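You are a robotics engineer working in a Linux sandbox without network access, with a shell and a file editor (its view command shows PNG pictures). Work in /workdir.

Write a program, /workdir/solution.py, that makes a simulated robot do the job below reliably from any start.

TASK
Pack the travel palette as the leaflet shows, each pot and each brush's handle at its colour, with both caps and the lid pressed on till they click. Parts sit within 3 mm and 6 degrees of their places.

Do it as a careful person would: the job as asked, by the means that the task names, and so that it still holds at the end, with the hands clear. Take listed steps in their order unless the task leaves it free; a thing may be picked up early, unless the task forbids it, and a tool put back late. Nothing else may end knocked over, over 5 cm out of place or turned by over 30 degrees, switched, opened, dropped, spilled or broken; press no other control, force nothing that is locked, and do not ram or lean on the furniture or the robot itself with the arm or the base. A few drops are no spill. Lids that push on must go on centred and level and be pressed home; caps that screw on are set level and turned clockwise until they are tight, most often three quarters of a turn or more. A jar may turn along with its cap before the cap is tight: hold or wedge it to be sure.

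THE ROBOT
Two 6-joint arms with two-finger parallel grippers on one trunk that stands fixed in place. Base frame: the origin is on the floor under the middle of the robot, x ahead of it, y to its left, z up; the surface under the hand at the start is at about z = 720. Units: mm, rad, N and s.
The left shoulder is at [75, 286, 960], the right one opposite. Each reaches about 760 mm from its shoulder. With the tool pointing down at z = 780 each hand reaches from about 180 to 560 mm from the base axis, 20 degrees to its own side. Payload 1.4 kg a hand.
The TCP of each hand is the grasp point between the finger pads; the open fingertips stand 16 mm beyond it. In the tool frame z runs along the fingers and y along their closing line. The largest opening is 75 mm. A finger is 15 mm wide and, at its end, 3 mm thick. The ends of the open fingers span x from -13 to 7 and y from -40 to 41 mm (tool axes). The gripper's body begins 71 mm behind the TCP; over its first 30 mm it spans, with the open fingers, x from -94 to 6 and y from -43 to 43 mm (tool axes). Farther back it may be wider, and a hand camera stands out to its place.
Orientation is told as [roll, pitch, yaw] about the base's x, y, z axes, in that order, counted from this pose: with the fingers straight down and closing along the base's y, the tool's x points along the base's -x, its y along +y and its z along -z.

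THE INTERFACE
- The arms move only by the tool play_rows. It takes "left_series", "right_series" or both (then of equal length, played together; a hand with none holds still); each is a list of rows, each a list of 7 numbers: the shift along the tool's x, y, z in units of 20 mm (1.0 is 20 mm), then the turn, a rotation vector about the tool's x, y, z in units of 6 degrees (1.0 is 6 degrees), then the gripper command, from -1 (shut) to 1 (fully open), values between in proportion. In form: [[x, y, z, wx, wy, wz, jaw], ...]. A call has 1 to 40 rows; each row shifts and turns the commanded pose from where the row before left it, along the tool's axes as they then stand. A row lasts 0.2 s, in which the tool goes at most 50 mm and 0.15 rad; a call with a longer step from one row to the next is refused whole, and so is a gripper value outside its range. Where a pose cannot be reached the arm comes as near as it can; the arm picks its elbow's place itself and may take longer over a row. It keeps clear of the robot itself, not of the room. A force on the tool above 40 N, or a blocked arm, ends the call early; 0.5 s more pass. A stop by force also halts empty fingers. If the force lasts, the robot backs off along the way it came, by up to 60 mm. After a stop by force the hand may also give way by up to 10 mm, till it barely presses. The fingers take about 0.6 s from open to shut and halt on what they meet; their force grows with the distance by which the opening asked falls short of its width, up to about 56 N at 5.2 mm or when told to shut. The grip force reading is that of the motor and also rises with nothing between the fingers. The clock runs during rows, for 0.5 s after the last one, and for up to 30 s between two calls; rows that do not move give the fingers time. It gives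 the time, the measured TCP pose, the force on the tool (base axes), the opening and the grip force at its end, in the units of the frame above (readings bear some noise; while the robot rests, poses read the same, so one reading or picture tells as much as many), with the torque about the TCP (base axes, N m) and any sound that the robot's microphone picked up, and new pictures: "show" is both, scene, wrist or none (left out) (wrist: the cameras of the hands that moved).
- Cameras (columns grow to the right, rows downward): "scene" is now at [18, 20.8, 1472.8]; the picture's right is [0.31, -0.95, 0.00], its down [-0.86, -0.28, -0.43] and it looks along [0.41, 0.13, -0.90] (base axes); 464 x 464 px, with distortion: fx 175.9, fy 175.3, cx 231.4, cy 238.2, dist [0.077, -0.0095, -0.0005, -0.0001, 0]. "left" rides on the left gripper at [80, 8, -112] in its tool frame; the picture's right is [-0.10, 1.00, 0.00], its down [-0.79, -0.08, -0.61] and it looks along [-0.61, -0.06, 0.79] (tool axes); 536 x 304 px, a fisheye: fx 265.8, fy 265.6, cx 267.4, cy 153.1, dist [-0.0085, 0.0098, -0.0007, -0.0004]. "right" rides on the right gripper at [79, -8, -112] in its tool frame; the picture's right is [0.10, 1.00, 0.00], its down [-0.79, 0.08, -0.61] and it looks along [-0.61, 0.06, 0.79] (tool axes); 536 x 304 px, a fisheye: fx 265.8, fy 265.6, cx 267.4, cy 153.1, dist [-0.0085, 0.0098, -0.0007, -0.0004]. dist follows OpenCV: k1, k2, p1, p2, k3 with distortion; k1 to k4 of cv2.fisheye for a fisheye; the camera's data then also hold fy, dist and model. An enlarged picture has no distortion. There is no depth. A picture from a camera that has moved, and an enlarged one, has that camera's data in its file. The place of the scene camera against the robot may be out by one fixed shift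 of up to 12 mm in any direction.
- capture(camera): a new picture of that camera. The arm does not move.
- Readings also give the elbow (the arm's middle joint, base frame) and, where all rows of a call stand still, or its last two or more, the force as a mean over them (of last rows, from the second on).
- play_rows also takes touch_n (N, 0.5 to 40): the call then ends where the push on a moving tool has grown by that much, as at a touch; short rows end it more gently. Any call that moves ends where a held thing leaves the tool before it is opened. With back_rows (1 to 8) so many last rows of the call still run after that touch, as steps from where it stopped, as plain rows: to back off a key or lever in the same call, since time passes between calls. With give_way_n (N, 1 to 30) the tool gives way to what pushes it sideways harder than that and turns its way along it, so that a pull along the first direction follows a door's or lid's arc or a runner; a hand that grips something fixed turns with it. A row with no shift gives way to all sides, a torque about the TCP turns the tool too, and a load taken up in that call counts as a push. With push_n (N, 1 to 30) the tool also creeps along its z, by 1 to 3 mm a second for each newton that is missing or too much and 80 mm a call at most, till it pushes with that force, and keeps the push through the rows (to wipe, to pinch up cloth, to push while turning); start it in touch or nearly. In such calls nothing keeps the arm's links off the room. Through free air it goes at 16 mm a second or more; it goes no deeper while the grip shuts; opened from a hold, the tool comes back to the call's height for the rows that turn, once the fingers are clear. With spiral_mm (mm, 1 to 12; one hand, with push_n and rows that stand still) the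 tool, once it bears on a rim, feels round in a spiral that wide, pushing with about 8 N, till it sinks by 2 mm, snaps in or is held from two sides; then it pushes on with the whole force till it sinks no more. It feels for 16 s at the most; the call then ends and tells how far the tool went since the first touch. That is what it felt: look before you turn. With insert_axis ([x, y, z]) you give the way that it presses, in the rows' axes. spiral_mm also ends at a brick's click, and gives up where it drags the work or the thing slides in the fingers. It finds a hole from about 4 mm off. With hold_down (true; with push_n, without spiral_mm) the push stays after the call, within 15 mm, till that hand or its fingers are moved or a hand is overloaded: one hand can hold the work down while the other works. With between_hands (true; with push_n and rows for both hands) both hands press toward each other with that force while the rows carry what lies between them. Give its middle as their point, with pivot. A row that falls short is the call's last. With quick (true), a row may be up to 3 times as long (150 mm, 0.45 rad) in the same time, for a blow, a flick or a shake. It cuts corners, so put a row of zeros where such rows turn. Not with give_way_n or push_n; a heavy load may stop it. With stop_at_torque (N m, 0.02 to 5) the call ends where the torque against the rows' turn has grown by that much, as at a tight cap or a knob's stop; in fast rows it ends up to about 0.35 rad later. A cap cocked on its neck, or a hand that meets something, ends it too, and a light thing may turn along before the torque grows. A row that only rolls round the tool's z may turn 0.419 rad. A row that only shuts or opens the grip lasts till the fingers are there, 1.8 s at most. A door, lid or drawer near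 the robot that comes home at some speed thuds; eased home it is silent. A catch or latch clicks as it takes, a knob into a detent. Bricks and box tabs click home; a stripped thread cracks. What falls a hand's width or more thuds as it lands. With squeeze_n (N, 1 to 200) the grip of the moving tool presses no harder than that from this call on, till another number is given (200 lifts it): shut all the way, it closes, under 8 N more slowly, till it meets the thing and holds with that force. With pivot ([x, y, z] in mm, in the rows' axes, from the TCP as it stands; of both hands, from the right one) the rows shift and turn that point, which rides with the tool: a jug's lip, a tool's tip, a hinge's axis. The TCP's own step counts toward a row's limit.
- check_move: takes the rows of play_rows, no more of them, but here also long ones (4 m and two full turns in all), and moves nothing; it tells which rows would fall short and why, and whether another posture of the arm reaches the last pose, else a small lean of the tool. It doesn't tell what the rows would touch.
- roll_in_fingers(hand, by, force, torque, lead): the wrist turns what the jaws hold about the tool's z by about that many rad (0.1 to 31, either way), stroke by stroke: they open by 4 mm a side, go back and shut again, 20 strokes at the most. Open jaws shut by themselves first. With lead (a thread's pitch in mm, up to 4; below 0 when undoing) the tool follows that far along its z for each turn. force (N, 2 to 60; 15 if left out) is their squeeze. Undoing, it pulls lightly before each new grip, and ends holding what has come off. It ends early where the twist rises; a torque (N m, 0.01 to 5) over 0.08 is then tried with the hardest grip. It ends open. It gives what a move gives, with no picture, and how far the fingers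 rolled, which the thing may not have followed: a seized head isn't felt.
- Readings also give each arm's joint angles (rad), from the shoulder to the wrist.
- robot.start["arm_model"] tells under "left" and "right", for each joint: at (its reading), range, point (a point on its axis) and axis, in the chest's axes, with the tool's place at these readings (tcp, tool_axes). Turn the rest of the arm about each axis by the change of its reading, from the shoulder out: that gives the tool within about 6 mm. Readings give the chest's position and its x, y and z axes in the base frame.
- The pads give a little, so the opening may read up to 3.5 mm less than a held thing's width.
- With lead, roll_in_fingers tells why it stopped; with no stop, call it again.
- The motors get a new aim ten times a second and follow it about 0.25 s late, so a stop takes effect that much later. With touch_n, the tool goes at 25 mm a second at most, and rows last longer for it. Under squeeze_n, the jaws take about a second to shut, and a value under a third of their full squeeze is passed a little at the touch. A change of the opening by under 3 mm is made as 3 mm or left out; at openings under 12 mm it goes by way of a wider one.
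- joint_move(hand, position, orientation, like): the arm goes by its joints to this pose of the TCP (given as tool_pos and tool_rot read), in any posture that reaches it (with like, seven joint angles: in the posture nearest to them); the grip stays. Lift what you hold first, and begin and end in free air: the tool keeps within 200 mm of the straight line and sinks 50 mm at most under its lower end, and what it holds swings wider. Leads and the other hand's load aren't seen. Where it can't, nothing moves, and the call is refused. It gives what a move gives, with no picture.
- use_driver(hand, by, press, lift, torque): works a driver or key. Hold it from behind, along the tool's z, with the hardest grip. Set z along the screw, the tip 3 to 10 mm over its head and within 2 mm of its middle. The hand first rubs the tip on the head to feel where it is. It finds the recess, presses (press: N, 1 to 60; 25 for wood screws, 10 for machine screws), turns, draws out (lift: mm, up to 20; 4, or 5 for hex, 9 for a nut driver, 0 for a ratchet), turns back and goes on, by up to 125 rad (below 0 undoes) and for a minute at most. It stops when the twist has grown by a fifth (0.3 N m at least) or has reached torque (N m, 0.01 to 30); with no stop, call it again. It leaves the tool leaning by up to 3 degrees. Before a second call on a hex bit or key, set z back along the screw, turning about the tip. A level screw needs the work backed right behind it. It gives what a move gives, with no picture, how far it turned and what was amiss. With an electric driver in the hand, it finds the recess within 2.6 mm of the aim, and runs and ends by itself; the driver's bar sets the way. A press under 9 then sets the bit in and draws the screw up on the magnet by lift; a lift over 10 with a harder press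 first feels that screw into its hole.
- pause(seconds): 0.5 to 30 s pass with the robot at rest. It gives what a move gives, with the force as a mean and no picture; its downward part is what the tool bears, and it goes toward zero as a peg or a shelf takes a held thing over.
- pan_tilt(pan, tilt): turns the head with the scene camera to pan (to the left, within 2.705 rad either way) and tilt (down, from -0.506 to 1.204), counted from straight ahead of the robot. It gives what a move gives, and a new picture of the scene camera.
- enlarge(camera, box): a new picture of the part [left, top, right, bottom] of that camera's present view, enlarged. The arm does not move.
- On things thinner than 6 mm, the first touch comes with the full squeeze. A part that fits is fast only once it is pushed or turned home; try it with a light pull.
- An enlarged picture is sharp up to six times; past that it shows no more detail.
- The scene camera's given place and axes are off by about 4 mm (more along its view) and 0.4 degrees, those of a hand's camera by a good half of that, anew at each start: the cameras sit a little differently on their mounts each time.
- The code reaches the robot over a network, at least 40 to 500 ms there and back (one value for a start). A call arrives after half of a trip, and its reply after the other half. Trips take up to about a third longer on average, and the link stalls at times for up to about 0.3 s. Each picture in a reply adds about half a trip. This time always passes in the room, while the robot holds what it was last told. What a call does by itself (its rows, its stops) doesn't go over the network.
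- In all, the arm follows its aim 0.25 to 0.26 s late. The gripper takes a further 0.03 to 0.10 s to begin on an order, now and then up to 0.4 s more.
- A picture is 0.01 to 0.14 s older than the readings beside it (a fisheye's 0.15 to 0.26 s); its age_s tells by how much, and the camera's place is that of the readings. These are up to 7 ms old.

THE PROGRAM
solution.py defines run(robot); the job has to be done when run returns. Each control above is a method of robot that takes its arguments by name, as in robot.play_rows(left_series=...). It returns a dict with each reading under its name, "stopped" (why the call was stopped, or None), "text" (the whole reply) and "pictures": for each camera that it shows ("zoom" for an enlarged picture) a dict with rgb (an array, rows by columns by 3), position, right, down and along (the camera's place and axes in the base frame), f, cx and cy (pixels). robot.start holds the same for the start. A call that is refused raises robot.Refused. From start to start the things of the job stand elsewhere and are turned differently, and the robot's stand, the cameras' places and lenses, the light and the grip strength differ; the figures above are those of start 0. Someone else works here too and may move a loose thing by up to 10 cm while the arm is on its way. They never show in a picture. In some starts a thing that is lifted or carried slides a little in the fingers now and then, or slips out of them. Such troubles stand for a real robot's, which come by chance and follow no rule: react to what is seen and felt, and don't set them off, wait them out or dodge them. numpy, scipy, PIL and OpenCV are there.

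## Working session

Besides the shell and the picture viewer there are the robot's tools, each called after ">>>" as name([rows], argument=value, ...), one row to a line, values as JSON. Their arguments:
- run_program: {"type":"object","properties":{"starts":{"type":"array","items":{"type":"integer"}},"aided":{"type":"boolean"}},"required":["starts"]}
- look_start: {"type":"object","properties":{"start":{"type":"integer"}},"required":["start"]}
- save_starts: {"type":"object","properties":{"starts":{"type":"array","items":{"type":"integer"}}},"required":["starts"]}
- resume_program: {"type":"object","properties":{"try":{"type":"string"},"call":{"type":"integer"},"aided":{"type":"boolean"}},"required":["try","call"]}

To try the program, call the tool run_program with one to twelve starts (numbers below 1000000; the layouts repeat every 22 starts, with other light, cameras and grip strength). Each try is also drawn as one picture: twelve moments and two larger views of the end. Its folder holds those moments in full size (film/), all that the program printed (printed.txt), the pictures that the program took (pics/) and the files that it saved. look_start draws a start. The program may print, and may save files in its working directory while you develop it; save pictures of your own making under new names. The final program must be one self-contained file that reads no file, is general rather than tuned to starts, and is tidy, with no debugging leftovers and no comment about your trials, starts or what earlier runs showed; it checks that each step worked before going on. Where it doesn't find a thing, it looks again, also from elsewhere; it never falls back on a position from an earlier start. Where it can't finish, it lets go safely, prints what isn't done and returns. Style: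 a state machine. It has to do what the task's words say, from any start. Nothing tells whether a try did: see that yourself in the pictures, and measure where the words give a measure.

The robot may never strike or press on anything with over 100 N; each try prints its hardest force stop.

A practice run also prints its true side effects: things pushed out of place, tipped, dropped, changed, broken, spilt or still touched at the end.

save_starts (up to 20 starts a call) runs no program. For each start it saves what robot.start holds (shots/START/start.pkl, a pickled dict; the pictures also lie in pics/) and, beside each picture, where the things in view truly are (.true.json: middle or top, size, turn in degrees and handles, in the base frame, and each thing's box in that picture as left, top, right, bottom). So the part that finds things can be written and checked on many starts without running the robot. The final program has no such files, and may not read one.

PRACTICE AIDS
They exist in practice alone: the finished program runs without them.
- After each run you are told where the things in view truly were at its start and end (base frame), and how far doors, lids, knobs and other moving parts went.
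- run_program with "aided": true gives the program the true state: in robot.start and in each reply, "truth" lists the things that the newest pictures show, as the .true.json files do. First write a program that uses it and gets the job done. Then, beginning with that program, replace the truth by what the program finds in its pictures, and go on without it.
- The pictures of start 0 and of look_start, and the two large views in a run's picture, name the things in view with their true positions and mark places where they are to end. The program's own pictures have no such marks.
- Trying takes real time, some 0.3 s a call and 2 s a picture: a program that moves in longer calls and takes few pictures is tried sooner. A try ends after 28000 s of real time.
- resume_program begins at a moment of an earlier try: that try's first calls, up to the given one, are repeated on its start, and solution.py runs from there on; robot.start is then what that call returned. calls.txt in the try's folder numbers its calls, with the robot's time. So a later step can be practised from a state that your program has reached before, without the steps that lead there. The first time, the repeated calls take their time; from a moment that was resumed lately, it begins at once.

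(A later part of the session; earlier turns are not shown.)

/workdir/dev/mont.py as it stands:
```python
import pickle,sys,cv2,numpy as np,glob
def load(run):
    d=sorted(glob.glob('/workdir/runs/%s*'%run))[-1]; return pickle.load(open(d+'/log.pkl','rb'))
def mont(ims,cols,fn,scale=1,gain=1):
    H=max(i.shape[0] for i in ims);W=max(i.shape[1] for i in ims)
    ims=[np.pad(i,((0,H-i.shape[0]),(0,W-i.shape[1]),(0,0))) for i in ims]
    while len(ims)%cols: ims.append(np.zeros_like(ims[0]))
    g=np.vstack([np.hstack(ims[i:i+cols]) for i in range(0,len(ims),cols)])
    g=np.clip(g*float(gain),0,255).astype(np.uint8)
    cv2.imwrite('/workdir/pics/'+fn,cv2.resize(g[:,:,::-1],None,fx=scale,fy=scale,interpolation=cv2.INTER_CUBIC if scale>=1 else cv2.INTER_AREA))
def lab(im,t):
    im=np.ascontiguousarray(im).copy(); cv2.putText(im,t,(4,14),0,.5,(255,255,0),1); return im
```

>>> run_program(starts=[110,111,114,115,116,119,120,124,128,129,130,117], aided=true)

```text
start 110: the program ran to its end; ended at 90 s after 75 calls; force stops 0; side effects: none; picture: runs/010_start110/film.png
truly, at the start (base frame, mm): cobalt blue pot middle [410.0, -177.0, 745.0], turned -118.0 degrees; lamp black pot middle [595.0, -232.0, 747.0], turned -90.0 degrees; sap green pot middle [465.0, -232.0, 747.0], turned -90.0 degrees; cadmium red pot middle [530.0, -165.0, 747.0], turned -90.0 degrees; titanium white pot middle [400.0, -232.0, 745.0], turned -90.0 degrees; burnt sienna pot middle [465.0, -165.0, 747.0], turned -90.0 degrees; raw sienna pot middle [673.0, -202.0, 738.0], turned -172.0 degrees; lemon yellow pot middle [540.0, -239.0, 747.0], turned -73.0 degrees; short flat brush middle [458.0, -66.0, 749.0], turned -90.0 degrees; fan blender brush middle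 [457.0, -19.0, 749.0], turned -90.0 degrees; sable brush middle [458.0, -111.0, 749.0], turned -90.0 degrees; blue pot cap middle [292.0, -166.0, 732.0], turned 1.0 degrees; white pot cap middle [307.0, -237.0, 735.0], turned 139.0 degrees; travel palette lid middle [465.0, 495.0, 753.0], turned 0.0 degrees; palette tray middle [465.0, 180.0, 742.0], turned -90.0 degrees; palette board middle [465.0, 180.0, 735.0], turned -90.0 degrees
truly, at the end (base frame, mm): cobalt blue pot middle [410.0, -177.0, 745.0], turned -118.0 degrees; lamp black pot middle [595.0, -232.0, 747.0], turned -90.0 degrees; sap green pot middle [465.0, -232.0, 747.0], turned -90.0 degrees; cadmium red pot middle [530.0, -165.0, 747.0], turned -90.0 degrees; titanium white pot middle [400.0, -232.0, 745.0], turned -90.0 degrees; burnt sienna pot middle [465.0, -165.0, 747.0], turned -90.0 degrees; raw sienna pot middle [673.0, -202.0, 738.0], turned -172.0 degrees; lemon yellow pot middle [540.0, -239.0, 747.0], turned -73.0 degrees; short flat brush middle [458.0, -66.0, 749.0], turned -90.0 degrees; fan blender brush middle [457.0, -19.0, 749.0], turned -90.0 degrees; sable brush middle [458.0, -111.0, 749.0], turned -90.0 degrees; blue pot cap middle [292.0, -166.0, 732.0], turned 1.0 degrees; white pot cap middle [307.0, -237.0, 735.0], turned 139.0 degrees; travel palette lid middle [465.0, 495.0, 753.0], turned 0.0 degrees; palette tray middle [465.0, 180.0, 742.0], turned -90.0 degrees; palette board middle [465.0, 180.0, 735.0], turned -90.0 degrees

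start 111: the program ran to its end; ended at 89 s after 75 calls; force stops 0; side effects: none; picture: runs/010_start111/film.png
truly, at the start (base frame, mm): cobalt blue pot middle [350.0, -265.0, 745.0], turned -90.0 degrees; lamp black pot middle [545.0, -332.0, 747.0], turned -90.0 degrees; sap green pot middle [415.0, -332.0, 747.0], turned -90.0 degrees; cadmium red pot middle [480.0, -265.0, 747.0], turned -90.0 degrees; titanium white pot middle [350.0, -332.0, 745.0], turned -90.0 degrees; burnt sienna pot middle [415.0, -265.0, 747.0], turned -90.0 degrees; raw sienna pot middle [569.0, -278.0, 747.0], turned -172.0 degrees; lemon yellow pot middle [480.0, -332.0, 747.0], turned -90.0 degrees; short flat brush middle [408.0, -166.0, 749.0], turned -90.0 degrees; fan blender brush middle [407.0, -119.0, 749.0], turned -90.0 degrees; sable brush middle [408.0, -211.0, 749.0], turned -90.0 degrees; blue pot cap middle [285.0, -265.0, 735.0], turned -90.0 degrees; white pot cap middle [241.0, -346.0, 732.0], turned -152.0 degrees; travel palette lid middle [389.0, 436.0, 752.0], turned -4.0 degrees; palette tray middle [415.0, 80.0, 742.0], turned -90.0 degrees; palette board middle [415.0, 80.0, 735.0], turned -90.0 degrees
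truly, at the end (base frame, mm): cobalt blue pot middle [350.0, -265.0, 745.0], turned -90.0 degrees; lamp black pot middle [545.0, -332.0, 747.0], turned -90.0 degrees; sap green pot middle [430.0, -306.0, 747.0], turned -91.0 degrees; cadmium red pot middle [480.0, -265.0, 747.0], turned -90.0 degrees; titanium white pot middle [350.0, -332.0, 745.0], turned -90.0 degrees; burnt sienna pot middle [415.0, -265.0, 747.0], turned -90.0 degrees; raw sienna pot middle [569.0, -278.0, 747.0], turned -172.0 degrees; lemon yellow pot middle [480.0, -332.0, 747.0], turned -90.0 degrees; short flat brush middle [408.0, -166.0, 749.0], turned -90.0 degrees; fan blender brush middle [407.0, -119.0, 749.0], turned -90.0 degrees; sable brush middle [408.0, -211.0, 749.0], turned -90.0 degrees; blue pot cap middle [285.0, -265.0, 735.0], turned -90.0 degrees; white pot cap middle [241.0, -346.0, 732.0], turned -152.0 degrees; travel palette lid middle [389.0, 436.0, 752.0], turned -4.0 degrees; palette tray middle [415.0, 80.0, 742.0], turned -90.0 degrees; palette board middle [415.0, 80.0, 735.0], turned -90.0 degrees

start 114: the program ran to its end; ended at 86 s after 67 calls; force stops 0; side effects: none; picture: runs/010_start114/film.png
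truly, at the start (base frame, mm): cobalt blue pot middle [450.0, -115.0, 745.0], turned -90.0 degrees; lamp black pot middle [645.0, -182.0, 747.0], turned -90.0 degrees; sap green pot middle [515.0, -182.0, 747.0], turned -90.0 degrees; cadmium red pot middle [580.0, -115.0, 747.0], turned -90.0 degrees; titanium white pot middle [467.0, -196.0, 745.0], turned 86.0 degrees; burnt sienna pot middle [515.0, -115.0, 747.0], turned -90.0 degrees; raw sienna pot middle [714.0, -85.0, 738.0], turned -163.0 degrees; lemon yellow pot middle [580.0, -182.0, 747.0], turned -90.0 degrees; short flat brush middle [508.0, -16.0, 749.0], turned -90.0 degrees; fan blender brush middle [507.0, 31.0, 749.0], turned -90.0 degrees; sable brush middle [508.0, -61.0, 749.0], turned -90.0 degrees; blue pot cap middle [366.0, -99.0, 735.0], turned 30.0 degrees; white pot cap middle [355.0, -205.0, 732.0], turned -13.0 degrees; travel palette lid middle [515.0, 545.0, 753.0], turned 0.0 degrees; palette tray middle [515.0, 230.0, 742.0], turned -90.0 degrees; palette board middle [515.0, 230.0, 735.0], turned -90.0 degrees
truly, at the end (base frame, mm): cobalt blue pot middle [450.0, -115.0, 745.0], turned -90.0 degrees; lamp black pot middle [645.0, -182.0, 747.0], turned -90.0 degrees; sap green pot middle [515.0, -182.0, 747.0], turned -90.0 degrees; cadmium red pot middle [580.0, -115.0, 747.0], turned -90.0 degrees; titanium white pot middle [467.0, -196.0, 745.0], turned 86.0 degrees; burnt sienna pot middle [515.0, -115.0, 747.0], turned -90.0 degrees; raw sienna pot middle [714.0, -85.0, 738.0], turned -163.0 degrees; lemon yellow pot middle [580.0, -182.0, 747.0], turned -90.0 degrees; short flat brush middle [508.0, -16.0, 749.0], turned -90.0 degrees; fan blender brush middle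 [507.0, 31.0, 749.0], turned -90.0 degrees; sable brush middle [508.0, -61.0, 749.0], turned -90.0 degrees; blue pot cap middle [366.0, -99.0, 735.0], turned 30.0 degrees; white pot cap middle [355.0, -205.0, 732.0], turned -13.0 degrees; travel palette lid middle [515.0, 545.0, 753.0], turned 0.0 degrees; palette tray middle [515.0, 230.0, 742.0], turned -90.0 degrees; palette board middle [515.0, 230.0, 735.0], turned -90.0 degrees

start 115: the program ran to its end; ended at 96 s after 75 calls; force stops 0; side effects: none; picture: runs/010_start115/film.png
truly, at the start (base frame, mm): cobalt blue pot middle [347.0, -278.0, 745.0], turned 93.0 degrees; lamp black pot middle [626.0, -353.0, 737.0], turned 84.0 degrees; sap green pot middle [415.0, -332.0, 747.0], turned -90.0 degrees; cadmium red pot middle [480.0, -265.0, 747.0], turned -90.0 degrees; titanium white pot middle [350.0, -332.0, 745.0], turned -90.0 degrees; burnt sienna pot middle [415.0, -265.0, 747.0], turned -90.0 degrees; raw sienna pot middle [617.0, -263.0, 738.0], turned -120.0 degrees; lemon yellow pot middle [480.0, -332.0, 747.0], turned -90.0 degrees; short flat brush middle [408.0, -166.0, 749.0], turned -90.0 degrees; fan blender brush middle [407.0, -119.0, 749.0], turned -90.0 degrees; sable brush middle [408.0, -211.0, 749.0], turned -90.0 degrees; blue pot cap middle [266.0, -242.0, 735.0], turned 147.0 degrees; white pot cap middle [285.0, -332.0, 735.0], turned -90.0 degrees; travel palette lid middle [415.0, 395.0, 753.0], turned 0.0 degrees; palette tray middle [415.0, 80.0, 742.0], turned -90.0 degrees; palette board middle [415.0, 80.0, 735.0], turned -90.0 degrees
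truly, at the end (base frame, mm): cobalt blue pot middle [347.0, -278.0, 745.0], turned 93.0 degrees; lamp black pot middle [626.0, -353.0, 737.0], turned 84.0 degrees; sap green pot middle [415.0, -332.0, 747.0], turned -90.0 degrees; cadmium red pot middle [480.0, -265.0, 747.0], turned -90.0 degrees; titanium white pot middle [350.0, -332.0, 745.0], turned -90.0 degrees; burnt sienna pot middle [415.0, -265.0, 747.0], turned -90.0 degrees; raw sienna pot middle [617.0, -263.0, 738.0], turned -120.0 degrees; lemon yellow pot middle [480.0, -332.0, 747.0], turned -90.0 degrees; short flat brush middle [408.0, -166.0, 749.0], turned -90.0 degrees; fan blender brush middle [407.0, -119.0, 749.0], turned -90.0 degrees; sable brush middle [408.0, -211.0, 749.0], turned -90.0 degrees; blue pot cap middle [266.0, -242.0, 735.0], turned 147.0 degrees; white pot cap middle [285.0, -332.0, 735.0], turned -90.0 degrees; travel palette lid middle [415.0, 395.0, 753.0], turned 0.0 degrees; palette tray middle [415.0, 80.0, 742.0], turned -90.0 degrees; palette board middle [415.0, 80.0, 735.0], turned -90.0 degrees

start 116: the program ran to its end; ended at 93 s after 71 calls; force stops 0; side effects: none; picture: runs/010_start116/film.png
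truly, at the start (base frame, mm): cobalt blue pot middle [400.0, -115.0, 745.0], turned -90.0 degrees; lamp black pot middle [619.0, -190.0, 747.0], turned 147.0 degrees; sap green pot middle [465.0, -182.0, 747.0], turned -90.0 degrees; cadmium red pot middle [545.0, -128.0, 747.0], turned 2.0 degrees; titanium white pot middle [400.0, -182.0, 745.0], turned -90.0 degrees; burnt sienna pot middle [465.0, -115.0, 747.0], turned -90.0 degrees; raw sienna pot middle [671.0, -125.0, 737.0], turned 80.0 degrees; lemon yellow pot middle [530.0, -182.0, 747.0], turned -90.0 degrees; short flat brush middle [458.0, -16.0, 749.0], turned -90.0 degrees; fan blender brush middle [457.0, 31.0, 749.0], turned -90.0 degrees; sable brush middle [458.0, -61.0, 749.0], turned -90.0 degrees; blue pot cap middle [335.0, -115.0, 735.0], turned -90.0 degrees; white pot cap middle [335.0, -182.0, 735.0], turned -90.0 degrees; travel palette lid middle [465.0, 545.0, 753.0], turned 0.0 degrees; folded blue t-shirt middle [484.0, -414.0, 749.0], turned -89.0 degrees; folded blue t-shirt middle [501.0, -409.0, 729.0], turned -91.0 degrees
truly, at the end (base frame, mm): cobalt blue pot middle [400.0, -115.0, 745.0], turned -90.0 degrees; lamp black pot middle [619.0, -190.0, 747.0], turned 147.0 degrees; sap green pot middle [465.0, -182.0, 747.0], turned -90.0 degrees; cadmium red pot middle [545.0, -128.0, 747.0], turned 2.0 degrees; titanium white pot middle [400.0, -182.0, 745.0], turned -90.0 degrees; burnt sienna pot middle [465.0, -115.0, 747.0], turned -90.0 degrees; raw sienna pot middle [671.0, -125.0, 737.0], turned 80.0 degrees; lemon yellow pot middle [530.0, -182.0, 747.0], turned -90.0 degrees; short flat brush middle [458.0, -16.0, 749.0], turned -90.0 degrees; fan blender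 brush middle [457.0, 31.0, 749.0], turned -90.0 degrees; sable brush middle [458.0, -61.0, 749.0], turned -90.0 degrees; blue pot cap middle [335.0, -115.0, 735.0], turned -90.0 degrees; white pot cap middle [335.0, -182.0, 735.0], turned -90.0 degrees; travel palette lid middle [465.0, 545.0, 753.0], turned 0.0 degrees; palette tray middle [465.0, 230.0, 742.0], turned -90.0 degrees; palette board middle [465.0, 230.0, 735.0], turned -90.0 degrees

start 119: the program ran to its end; ended at 93 s after 75 calls; force stops 0; side effects: none; picture: runs/010_start119/film.png
truly, at the start (base frame, mm): cobalt blue pot middle [350.0, -215.0, 745.0], turned -90.0 degrees; lamp black pot middle [565.0, -285.0, 747.0], turned -36.0 degrees; sap green pot middle [414.0, -295.0, 747.0], turned -52.0 degrees; cadmium red pot middle [540.0, -205.0, 747.0], turned -80.0 degrees; titanium white pot middle [350.0, -282.0, 745.0], turned -90.0 degrees; burnt sienna pot middle [464.0, -214.0, 747.0], turned -135.0 degrees; raw sienna pot middle [611.0, -214.0, 738.0], turned 77.0 degrees; lemon yellow pot middle [505.0, -289.0, 747.0], turned -74.0 degrees; short flat brush middle [408.0, -116.0, 749.0], turned -90.0 degrees; fan blender brush middle [407.0, -69.0, 749.0], turned -90.0 degrees; sable brush middle [408.0, -161.0, 749.0], turned -90.0 degrees; blue pot cap middle [285.0, -215.0, 735.0], turned -90.0 degrees; white pot cap middle [285.0, -282.0, 735.0], turned -90.0 degrees; travel palette lid middle [415.0, 445.0, 753.0], turned 0.0 degrees; palette tray middle [415.0, 130.0, 742.0], turned -90.0 degrees; palette board middle [415.0, 130.0, 735.0], turned -90.0 degrees
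truly, at the end (base frame, mm): cobalt blue pot middle [350.0, -215.0, 745.0], turned -90.0 degrees; lamp black pot middle [565.0, -285.0, 747.0], turned -36.0 degrees; sap green pot middle [414.0, -295.0, 747.0], turned -52.0 degrees; cadmium red pot middle [540.0, -205.0, 747.0], turned -80.0 degrees; titanium white pot middle [350.0, -282.0, 745.0], turned -90.0 degrees; burnt sienna pot middle [464.0, -214.0, 747.0], turned -135.0 degrees; raw sienna pot middle [611.0, -214.0, 738.0], turned 77.0 degrees; lemon yellow pot middle [505.0, -289.0, 747.0], turned -74.0 degrees; short flat brush middle [408.0, -116.0, 749.0], turned -90.0 degrees; fan blender brush middle [407.0, -69.0, 749.0], turned -90.0 degrees; sable brush middle [408.0, -161.0, 749.0], turned -90.0 degrees; blue pot cap middle [285.0, -215.0, 735.0], turned -90.0 degrees; white pot cap middle [285.0, -282.0, 735.0], turned -90.0 degrees; travel palette lid middle [405.0, 475.0, 753.0], turned 0.0 degrees; palette tray middle [415.0, 130.0, 742.0], turned -90.0 degrees; palette board middle [415.0, 130.0, 735.0], turned -90.0 degrees

start 120: the program ran to its end; ended at 82 s after 75 calls; force stops 0; side effects: none; picture: runs/010_start120/film.png
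truly, at the start (base frame, mm): cobalt blue pot middle [424.0, -259.0, 745.0], turned 54.0 degrees; lamp black pot middle [645.0, -332.0, 747.0], turned -90.0 degrees; sap green pot middle [515.0, -332.0, 747.0], turned -90.0 degrees; cadmium red pot middle [579.0, -251.0, 747.0], turned 79.0 degrees; titanium white pot middle [462.0, -342.0, 745.0], turned -122.0 degrees; burnt sienna pot middle [515.0, -265.0, 747.0], turned -90.0 degrees; raw sienna pot middle [720.0, -243.0, 738.0], turned -87.0 degrees; lemon yellow pot middle [580.0, -332.0, 747.0], turned -90.0 degrees; short flat brush middle [508.0, -166.0, 749.0], turned -90.0 degrees; fan blender brush middle [507.0, -119.0, 749.0], turned -90.0 degrees; sable brush middle [508.0, -211.0, 749.0], turned -90.0 degrees; blue pot cap middle [358.0, -275.0, 735.0], turned -31.0 degrees; white pot cap middle [385.0, -332.0, 735.0], turned -90.0 degrees; travel palette lid middle [515.0, 395.0, 753.0], turned 0.0 degrees; palette tray middle [515.0, 80.0, 742.0], turned -90.0 degrees; palette board middle [515.0, 80.0, 735.0], turned -90.0 degrees
truly, at the end (base frame, mm): cobalt blue pot middle [424.0, -259.0, 745.0], turned 54.0 degrees; lamp black pot middle [645.0, -332.0, 747.0], turned -90.0 degrees; sap green pot middle [515.0, -332.0, 747.0], turned -90.0 degrees; cadmium red pot middle [579.0, -251.0, 747.0], turned 79.0 degrees; titanium white pot middle [462.0, -342.0, 745.0], turned -122.0 degrees; burnt sienna pot middle [515.0, -265.0, 747.0], turned -90.0 degrees; raw sienna pot middle [720.0, -243.0, 738.0], turned -87.0 degrees; lemon yellow pot middle [580.0, -332.0, 747.0], turned -90.0 degrees; short flat brush middle [508.0, -166.0, 749.0], turned -90.0 degrees; fan blender brush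 middle [507.0, -119.0, 749.0], turned -90.0 degrees; sable brush middle [508.0, -211.0, 749.0], turned -90.0 degrees; blue pot cap middle [358.0, -275.0, 735.0], turned -31.0 degrees; white pot cap middle [385.0, -332.0, 735.0], turned -90.0 degrees; travel palette lid middle [515.0, 395.0, 753.0], turned 0.0 degrees; palette tray middle [515.0, 80.0, 742.0], turned -90.0 degrees; palette board middle [515.0, 80.0, 735.0], turned -90.0 degrees

start 124: the program ran to its end; ended at 90 s after 75 calls; force stops 0; side effects: none; picture: runs/010_start124/film.png
truly, at the start (base frame, mm): cobalt blue pot middle [350.0, -115.0, 745.0], turned -90.0 degrees; lamp black pot middle [545.0, -182.0, 747.0], turned -90.0 degrees; sap green pot middle [415.0, -182.0, 747.0], turned -90.0 degrees; cadmium red pot middle [480.0, -115.0, 747.0], turned -90.0 degrees; titanium white pot middle [350.0, -182.0, 745.0], turned -90.0 degrees; burnt sienna pot middle [415.0, -115.0, 747.0], turned -90.0 degrees; raw sienna pot middle [619.0, -126.0, 737.0], turned -89.0 degrees; lemon yellow pot middle [480.0, -182.0, 747.0], turned -90.0 degrees; short flat brush middle [408.0, -16.0, 749.0], turned -90.0 degrees; fan blender brush middle [407.0, 31.0, 749.0], turned -90.0 degrees; sable brush middle [408.0, -61.0, 749.0], turned -90.0 degrees; blue pot cap middle [246.0, -84.0, 734.0], turned -173.0 degrees; white pot cap middle [243.0, -193.0, 732.0], turned 19.0 degrees; travel palette lid middle [415.0, 545.0, 753.0], turned 0.0 degrees; folded blue t-shirt middle [434.0, -414.0, 749.0], turned -89.0 degrees; folded blue t-shirt middle [451.0, -409.0, 729.0], turned -91.0 degrees
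truly, at the end (base frame, mm): cobalt blue pot middle [350.0, -115.0, 745.0], turned -90.0 degrees; lamp black pot middle [545.0, -182.0, 747.0], turned -90.0 degrees; sap green pot middle [415.0, -182.0, 747.0], turned -90.0 degrees; cadmium red pot middle [480.0, -115.0, 747.0], turned -90.0 degrees; titanium white pot middle [350.0, -182.0, 745.0], turned -90.0 degrees; burnt sienna pot middle [415.0, -115.0, 747.0], turned -90.0 degrees; raw sienna pot middle [619.0, -126.0, 737.0], turned -89.0 degrees; lemon yellow pot middle [480.0, -182.0, 747.0], turned -90.0 degrees; short flat brush middle [408.0, -16.0, 749.0], turned -90.0 degrees; fan blender brush middle [407.0, 31.0, 749.0], turned -90.0 degrees; sable brush middle [408.0, -61.0, 749.0], turned -90.0 degrees; blue pot cap middle [246.0, -84.0, 734.0], turned -173.0 degrees; white pot cap middle [243.0, -193.0, 732.0], turned 19.0 degrees; travel palette lid middle [415.0, 545.0, 753.0], turned 0.0 degrees; palette tray middle [415.0, 230.0, 742.0], turned -90.0 degrees; palette board middle [415.0, 230.0, 735.0], turned -90.0 degrees

start 128: the program ran to its end; ended at 85 s after 75 calls; force stops 0; side effects: none; picture: runs/010_start128/film.png
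truly, at the start (base frame, mm): cobalt blue pot middle [350.0, -115.0, 745.0], turned -90.0 degrees; lamp black pot middle [543.0, -200.0, 747.0], turned -123.0 degrees; sap green pot middle [415.0, -182.0, 747.0], turned -90.0 degrees; cadmium red pot middle [491.0, -100.0, 747.0], turned 175.0 degrees; titanium white pot middle [350.0, -182.0, 745.0], turned -90.0 degrees; burnt sienna pot middle [415.0, -115.0, 747.0], turned -90.0 degrees; raw sienna pot middle [617.0, -50.0, 738.0], turned 142.0 degrees; lemon yellow pot middle [480.0, -182.0, 747.0], turned -90.0 degrees; short flat brush middle [408.0, -16.0, 749.0], turned -90.0 degrees; fan blender brush middle [407.0, 31.0, 749.0], turned -90.0 degrees; sable brush middle [408.0, -61.0, 749.0], turned -90.0 degrees; blue pot cap middle [272.0, -76.0, 735.0], turned -99.0 degrees; white pot cap middle [268.0, -198.0, 735.0], turned 56.0 degrees; travel palette lid middle [415.0, 545.0, 753.0], turned 0.0 degrees; folded blue t-shirt middle [434.0, -414.0, 749.0], turned -89.0 degrees; folded blue t-shirt middle [451.0, -409.0, 729.0], turned -91.0 degrees
truly, at the end (base frame, mm): cobalt blue pot middle [350.0, -115.0, 745.0], turned -90.0 degrees; lamp black pot middle [543.0, -200.0, 747.0], turned -123.0 degrees; sap green pot middle [415.0, -182.0, 747.0], turned -90.0 degrees; cadmium red pot middle [491.0, -100.0, 747.0], turned 175.0 degrees; titanium white pot middle [350.0, -182.0, 745.0], turned -90.0 degrees; burnt sienna pot middle [415.0, -115.0, 747.0], turned -90.0 degrees; raw sienna pot middle [617.0, -50.0, 738.0], turned 142.0 degrees; lemon yellow pot middle [480.0, -182.0, 747.0], turned -90.0 degrees; short flat brush middle [408.0, -16.0, 749.0], turned -90.0 degrees; fan blender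 brush middle [407.0, 31.0, 749.0], turned -90.0 degrees; sable brush middle [408.0, -61.0, 749.0], turned -90.0 degrees; blue pot cap middle [272.0, -76.0, 735.0], turned -99.0 degrees; white pot cap middle [268.0, -198.0, 735.0], turned 56.0 degrees; travel palette lid middle [415.0, 545.0, 753.0], turned 0.0 degrees; palette tray middle [415.0, 230.0, 742.0], turned -90.0 degrees; palette board middle [415.0, 230.0, 735.0], turned -90.0 degrees

start 129: the program ran to its end; ended at 91 s after 71 calls; force stops 0; side effects: none; picture: runs/010_start129/film.png
truly, at the start (base frame, mm): cobalt blue pot middle [400.0, -115.0, 745.0], turned -90.0 degrees; lamp black pot middle [671.0, -191.0, 737.0], turned -93.0 degrees; sap green pot middle [465.0, -182.0, 747.0], turned -90.0 degrees; cadmium red pot middle [536.0, -125.0, 747.0], turned 8.0 degrees; titanium white pot middle [392.0, -183.0, 745.0], turned -164.0 degrees; burnt sienna pot middle [465.0, -115.0, 747.0], turned -90.0 degrees; raw sienna pot middle [661.0, -116.0, 738.0], turned -153.0 degrees; lemon yellow pot middle [530.0, -182.0, 747.0], turned -90.0 degrees; short flat brush middle [458.0, -16.0, 749.0], turned -90.0 degrees; fan blender brush middle [457.0, 31.0, 749.0], turned -90.0 degrees; sable brush middle [458.0, -61.0, 749.0], turned -90.0 degrees; blue pot cap middle [294.0, -110.0, 733.0], turned 90.0 degrees; white pot cap middle [335.0, -182.0, 735.0], turned -90.0 degrees; travel palette lid middle [465.0, 545.0, 753.0], turned 0.0 degrees; folded blue t-shirt middle [484.0, -414.0, 749.0], turned -89.0 degrees; folded blue t-shirt middle [501.0, -409.0, 729.0], turned -91.0 degrees
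truly, at the end (base frame, mm): cobalt blue pot middle [375.0, -132.0, 745.0], turned -90.0 degrees; lamp black pot middle [671.0, -191.0, 737.0], turned -93.0 degrees; sap green pot middle [465.0, -182.0, 747.0], turned -90.0 degrees; cadmium red pot middle [536.0, -125.0, 747.0], turned 8.0 degrees; titanium white pot middle [392.0, -183.0, 745.0], turned -164.0 degrees; burnt sienna pot middle [465.0, -115.0, 747.0], turned -90.0 degrees; raw sienna pot middle [661.0, -116.0, 738.0], turned -153.0 degrees; lemon yellow pot middle [530.0, -182.0, 747.0], turned -90.0 degrees; short flat brush middle [458.0, -16.0, 749.0], turned -90.0 degrees; fan blender brush middle [457.0, 31.0, 749.0], turned -90.0 degrees; sable brush middle [458.0, -61.0, 749.0], turned -90.0 degrees; blue pot cap middle [294.0, -110.0, 733.0], turned 90.0 degrees; white pot cap middle [335.0, -182.0, 735.0], turned -90.0 degrees; travel palette lid middle [465.0, 545.0, 753.0], turned 0.0 degrees; palette tray middle [465.0, 230.0, 742.0], turned -90.0 degrees; palette board middle [465.0, 230.0, 735.0], turned -90.0 degrees

start 130: the program ran to its end; ended at 86 s after 75 calls; force stops 0; side effects: none; picture: runs/010_start130/film.png
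truly, at the start (base frame, mm): cobalt blue pot middle [300.0, -65.0, 745.0], turned -90.0 degrees; lamp black pot middle [507.0, -138.0, 747.0], turned -89.0 degrees; sap green pot middle [365.0, -132.0, 747.0], turned -90.0 degrees; cadmium red pot middle [430.0, -65.0, 747.0], turned -90.0 degrees; titanium white pot middle [300.0, -132.0, 745.0], turned -90.0 degrees; burnt sienna pot middle [365.0, -65.0, 747.0], turned -90.0 degrees; raw sienna pot middle [568.0, -63.0, 737.0], turned 84.0 degrees; lemon yellow pot middle [430.0, -132.0, 747.0], turned -90.0 degrees; short flat brush middle [357.0, 34.0, 749.0], turned -90.0 degrees; fan blender brush middle [357.0, 81.0, 749.0], turned -90.0 degrees; sable brush middle [358.0, -11.0, 749.0], turned -90.0 degrees; blue pot cap middle [195.0, -60.0, 733.0], turned -60.0 degrees; white pot cap middle [235.0, -132.0, 735.0], turned -90.0 degrees; travel palette lid middle [365.0, 595.0, 753.0], turned 0.0 degrees; folded blue t-shirt middle [384.0, -364.0, 749.0], turned -89.0 degrees; palette tray middle [365.0, 280.0, 742.0], turned -90.0 degrees
truly, at the end (base frame, mm): cobalt blue pot middle [300.0, -65.0, 745.0], turned -90.0 degrees; lamp black pot middle [507.0, -138.0, 747.0], turned -89.0 degrees; sap green pot middle [365.0, -132.0, 747.0], turned -90.0 degrees; cadmium red pot middle [430.0, -65.0, 747.0], turned -90.0 degrees; titanium white pot middle [300.0, -132.0, 745.0], turned -90.0 degrees; burnt sienna pot middle [365.0, -65.0, 747.0], turned -90.0 degrees; raw sienna pot middle [568.0, -63.0, 737.0], turned 84.0 degrees; lemon yellow pot middle [430.0, -132.0, 747.0], turned -90.0 degrees; short flat brush middle [357.0, 34.0, 749.0], turned -90.0 degrees; fan blender brush middle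 [357.0, 81.0, 749.0], turned -90.0 degrees; sable brush middle [358.0, -11.0, 749.0], turned -90.0 degrees; blue pot cap middle [195.0, -60.0, 733.0], turned -60.0 degrees; white pot cap middle [235.0, -132.0, 735.0], turned -90.0 degrees; travel palette lid middle [365.0, 595.0, 753.0], turned 0.0 degrees; palette tray middle [365.0, 280.0, 742.0], turned -90.0 degrees; palette board middle [365.0, 280.0, 735.0], turned -90.0 degrees

start 117: the program ran to its end; ended at 91 s after 71 calls; force stops 0; side effects: none; picture: runs/010_start117/film.png
truly, at the start (base frame, mm): cobalt blue pot middle [350.0, -65.0, 745.0], turned -90.0 degrees; lamp black pot middle [545.0, -132.0, 747.0], turned -90.0 degrees; sap green pot middle [415.0, -132.0, 747.0], turned -90.0 degrees; cadmium red pot middle [480.0, -65.0, 747.0], turned -90.0 degrees; titanium white pot middle [350.0, -132.0, 745.0], turned -90.0 degrees; burnt sienna pot middle [415.0, -65.0, 747.0], turned -90.0 degrees; raw sienna pot middle [560.0, -46.0, 747.0], turned -37.0 degrees; lemon yellow pot middle [480.0, -132.0, 747.0], turned -90.0 degrees; short flat brush middle [407.0, 34.0, 749.0], turned -90.0 degrees; fan blender brush middle [407.0, 81.0, 749.0], turned -90.0 degrees; sable brush middle [408.0, -11.0, 749.0], turned -90.0 degrees; blue pot cap middle [267.0, -30.0, 735.0], turned -136.0 degrees; white pot cap middle [263.0, -159.0, 733.0], turned -88.0 degrees; travel palette lid middle [415.0, 595.0, 753.0], turned 0.0 degrees; palette tray middle [415.0, 280.0, 742.0], turned -90.0 degrees; palette board middle [415.0, 280.0, 735.0], turned -90.0 degrees
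truly, at the end (base frame, mm): cobalt blue pot middle [350.0, -65.0, 745.0], turned -90.0 degrees; lamp black pot middle [545.0, -132.0, 747.0], turned -90.0 degrees; sap green pot middle [415.0, -132.0, 747.0], turned -90.0 degrees; cadmium red pot middle [480.0, -65.0, 747.0], turned -90.0 degrees; titanium white pot middle [350.0, -132.0, 745.0], turned -90.0 degrees; burnt sienna pot middle [415.0, -65.0, 747.0], turned -90.0 degrees; raw sienna pot middle [560.0, -46.0, 747.0], turned -37.0 degrees; lemon yellow pot middle [480.0, -132.0, 747.0], turned -90.0 degrees; short flat brush middle [407.0, 34.0, 749.0], turned -90.0 degrees; fan blender brush middle [407.0, 81.0, 749.0], turned -90.0 degrees; sable brush middle [408.0, -11.0, 749.0], turned -90.0 degrees; blue pot cap middle [267.0, -30.0, 735.0], turned -136.0 degrees; white pot cap middle [263.0, -159.0, 733.0], turned -88.0 degrees; travel palette lid middle [415.0, 595.0, 753.0], turned 0.0 degrees; palette tray middle [415.0, 280.0, 742.0], turned -90.0 degrees; palette board middle [415.0, 280.0, 735.0], turned -90.0 degrees
```

```bash
cd /workdir/dev; cat ../runs/010*/printed.txt | cut -c1-150; python3 -c "
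from mont import *
ims=[]
for d in sorted(glob.glob('../runs/010*')):
    st,L=pickle.load(open(d+'/log.pkl','rb')); D={t:r for t,r,e in L}
    ims.append(lab(D['s_pots']['pictures']['zoom']['rgb'][20:400,40:440],d[-3:]))
mont(ims,4,'m2.png')
"
```

```text
(no output)
```

View /workdir/pics/m2.png

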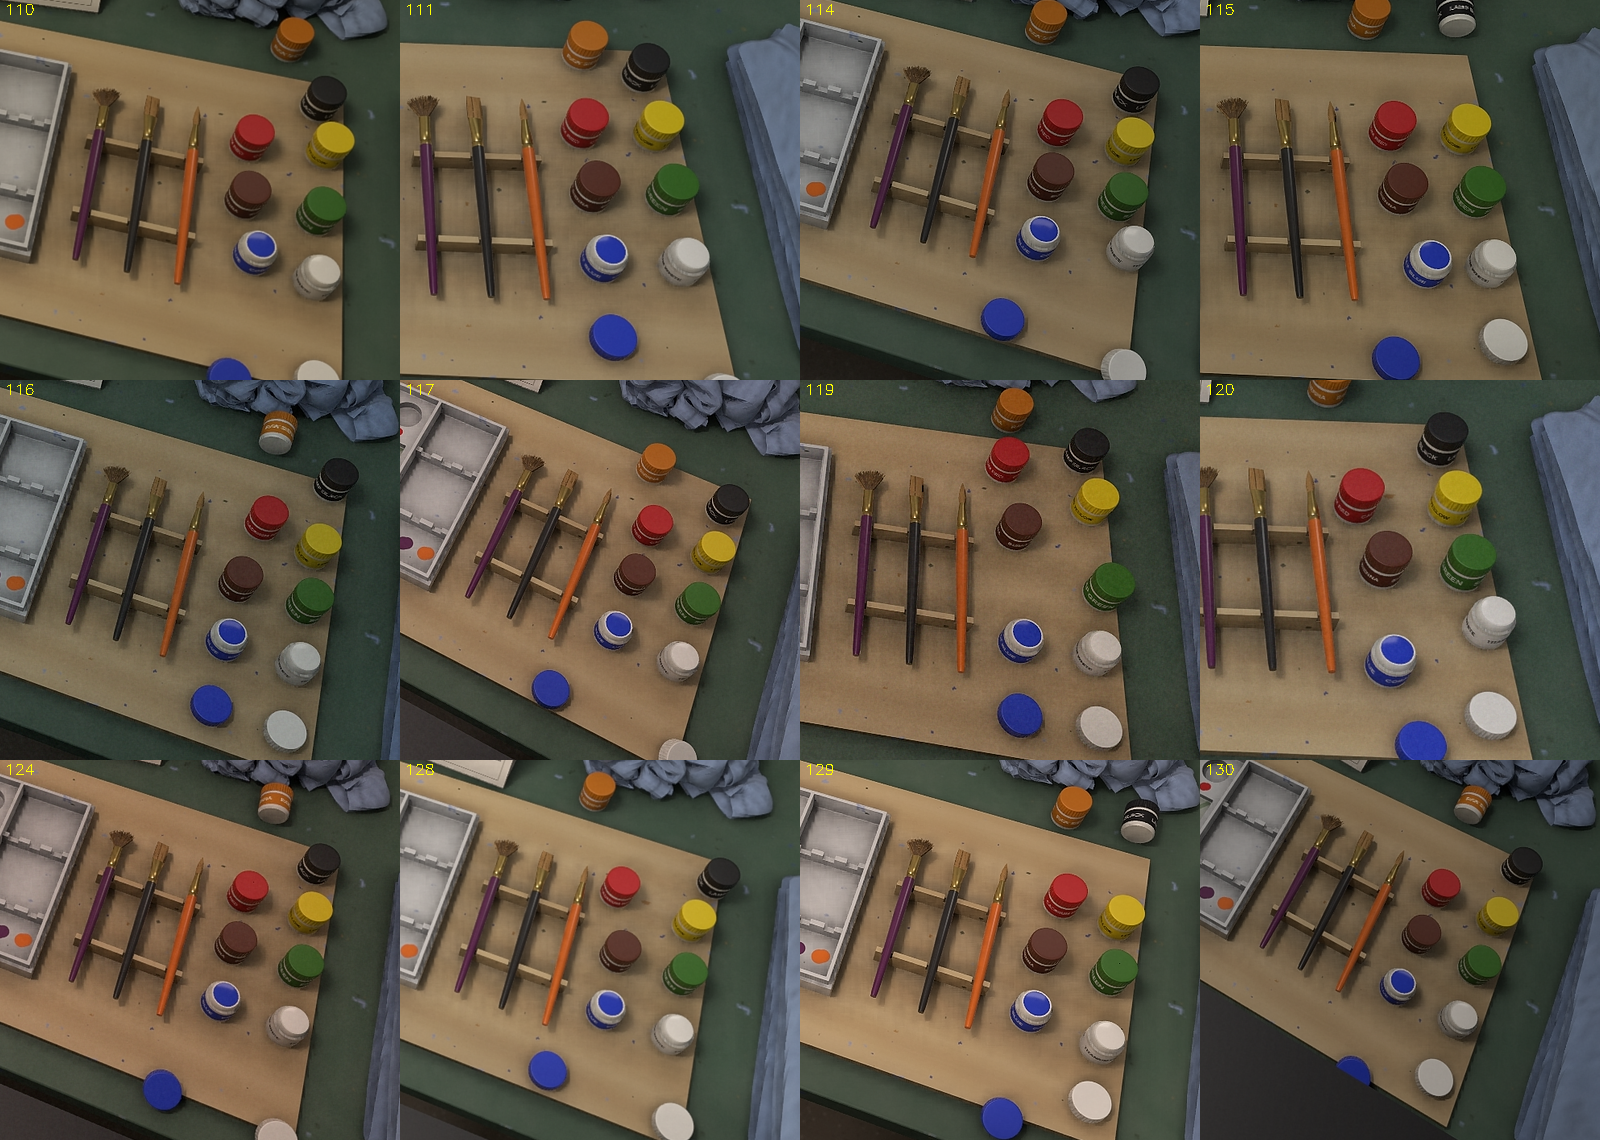

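```bash
cd /workdir; ls; ls dev runs; cat dev/base.py
```

```text
dev
pics
runs
shots
solution.py
start0
tab.py
dev:
P.pkl
P2.pkl
base.py
bundle.py
cam.py
e1.py
e2.py
e3.py
e4.py
e5.py
kfit.py
kfit2.py
mont.py
poses.pkl
poses.py

runs:
002_start1
004_start0
005_start0
006_start2
007_start13
007_start2
007_start5
008_start5
009_start5
010_start110
010_start111
010_start114
010_start115
010_start116
010_start117
010_start119
010_start120
010_start124
010_start128
010_start129
010_start130
import numpy as np, cv2, pickle, time
from scipy.spatial.transform import Rotation as Rot
np.set_printoptions(precision=2,suppress=True,linewidth=200)
R0=np.diag([-1.,1,-1])
def rot(rpy): return Rot.from_euler('xyz',rpy).as_matrix()@R0
def rpy_of(R): return Rot.from_matrix(R@R0).as_euler('xyz')
def rv(R): return Rot.from_matrix(R).as_rotvec()
def ex(w): return Rot.from_rotvec(w).as_matrix()
def orient(yaw,pitch): return ex([0,0,np.radians(yaw)])@ex([0,-np.radians(pitch),0])@R0
class Kin:
    def __init__(s,start,h):
        m=start['arm_model'][h]; k=[0,1,3,4,5,6]; c=np.array(start['chest position'])
        s.at=np.array(m['at'])[k]; s.rng=np.array(m['range'])[k]; s.pt=np.array(m['point'])[k]+c
        s.ax=np.array(m['axis'])[k]; s.ax/=np.linalg.norm(s.ax,axis=1)[:,None]
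        s.tcp=np.array(m['tcp'])+c; U,_,V=np.linalg.svd(np.array(m['tool_axes']).T); s.R=U@V
    def fk(s,q,full=False):
        R=np.eye(3); t=np.zeros(3); P=[];A=[];Rs=[];ts=[]
        for i in range(6):
            P.append(R@s.pt[i]+t); A.append(R@s.ax[i])
            Ri=ex(s.ax[i]*(q[i]-s.at[i])); t=t+R@(s.pt[i]-Ri@s.pt[i]); R=R@Ri; Rs.append(R); ts.append(t)
        p=R@s.tcp+t
        return (p,R@s.R,np.array(P),np.array(A)) if full else (p,R@s.R)
    def ik(s,p,R,q=None):
        q=s.at.copy() if q is None else np.array(q,float)
        for it in range(60):
            p0,Rr,P,A=s.fk(q,True); e=np.r_[p-p0,200*rv(R@Rr.T)]
            if np.linalg.norm(e)<.05: break
            J=np.vstack([np.cross(A,p0-P).T,200*A.T]); d=np.linalg.solve(J.T@J+30*np.eye(6),J.T@e)
            q=np.clip(q+d*min(1,.4/np.abs(d).max()),s.rng[:,0],s.rng[:,1])
        return q,np.linalg.norm(e)
def qof(r,h): return np.array(r[h+'_joint angles'])[[0,1,3,4,5,6]]
def pose(r,h): return np.array(r[h+'_tool_pos']),rot(r[h+'_tool_rot'])
def slim(r): return {k:v for k,v in r.items() if k not in('text','arm_model')}
def rows_to(p0,Ra,p1,Rb,jaw,step=30,astep=.12,n=None):
    w=rv(Ra.T@Rb); n=n or max(1,int(np.ceil(max(np.linalg.norm(p1-p0)/step,np.linalg.norm(w)/astep))))
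    rows=[];R=Ra
    for i in range(n):
        rows.append([*(R.T@(p1-p0)/n/20),*(w/n/np.radians(6)),jaw]); R=R@ex(w/n)
    return [[float(x) for x in r] for r in rows]
class Arm:
    def __init__(s,robot,h):
        s.robot=robot;s.h=h;s.K=Kin(robot.start,h);s.p,s.R=pose(robot.start,h);s.jaw=1
    def go(s,p,R=None,jaw=None,extra=0,step=30,**k):
        p=np.array(p,float); R=s.R if R is None else R
        rows=rows_to(s.p,s.R,p,R,s.jaw,step=step)
        if jaw is not None: s.jaw=jaw; extra=max(extra,1)
        rows+=[[0,0,0,0,0,0,s.jaw]]*extra
        r=s.robot.play_rows(**{s.h+'_series':rows},**k); s.p,s.R=p,R; s.r=r
        if r['stopped']: print('STOP',r['stopped'])
        return r
LOG=[]
def keep(tag,r,extra=None):
    LOG.append((tag,slim(r),extra))
def dump(robot):
    pickle.dump((dict(robot.start),LOG),open('log.pkl','wb'))
```

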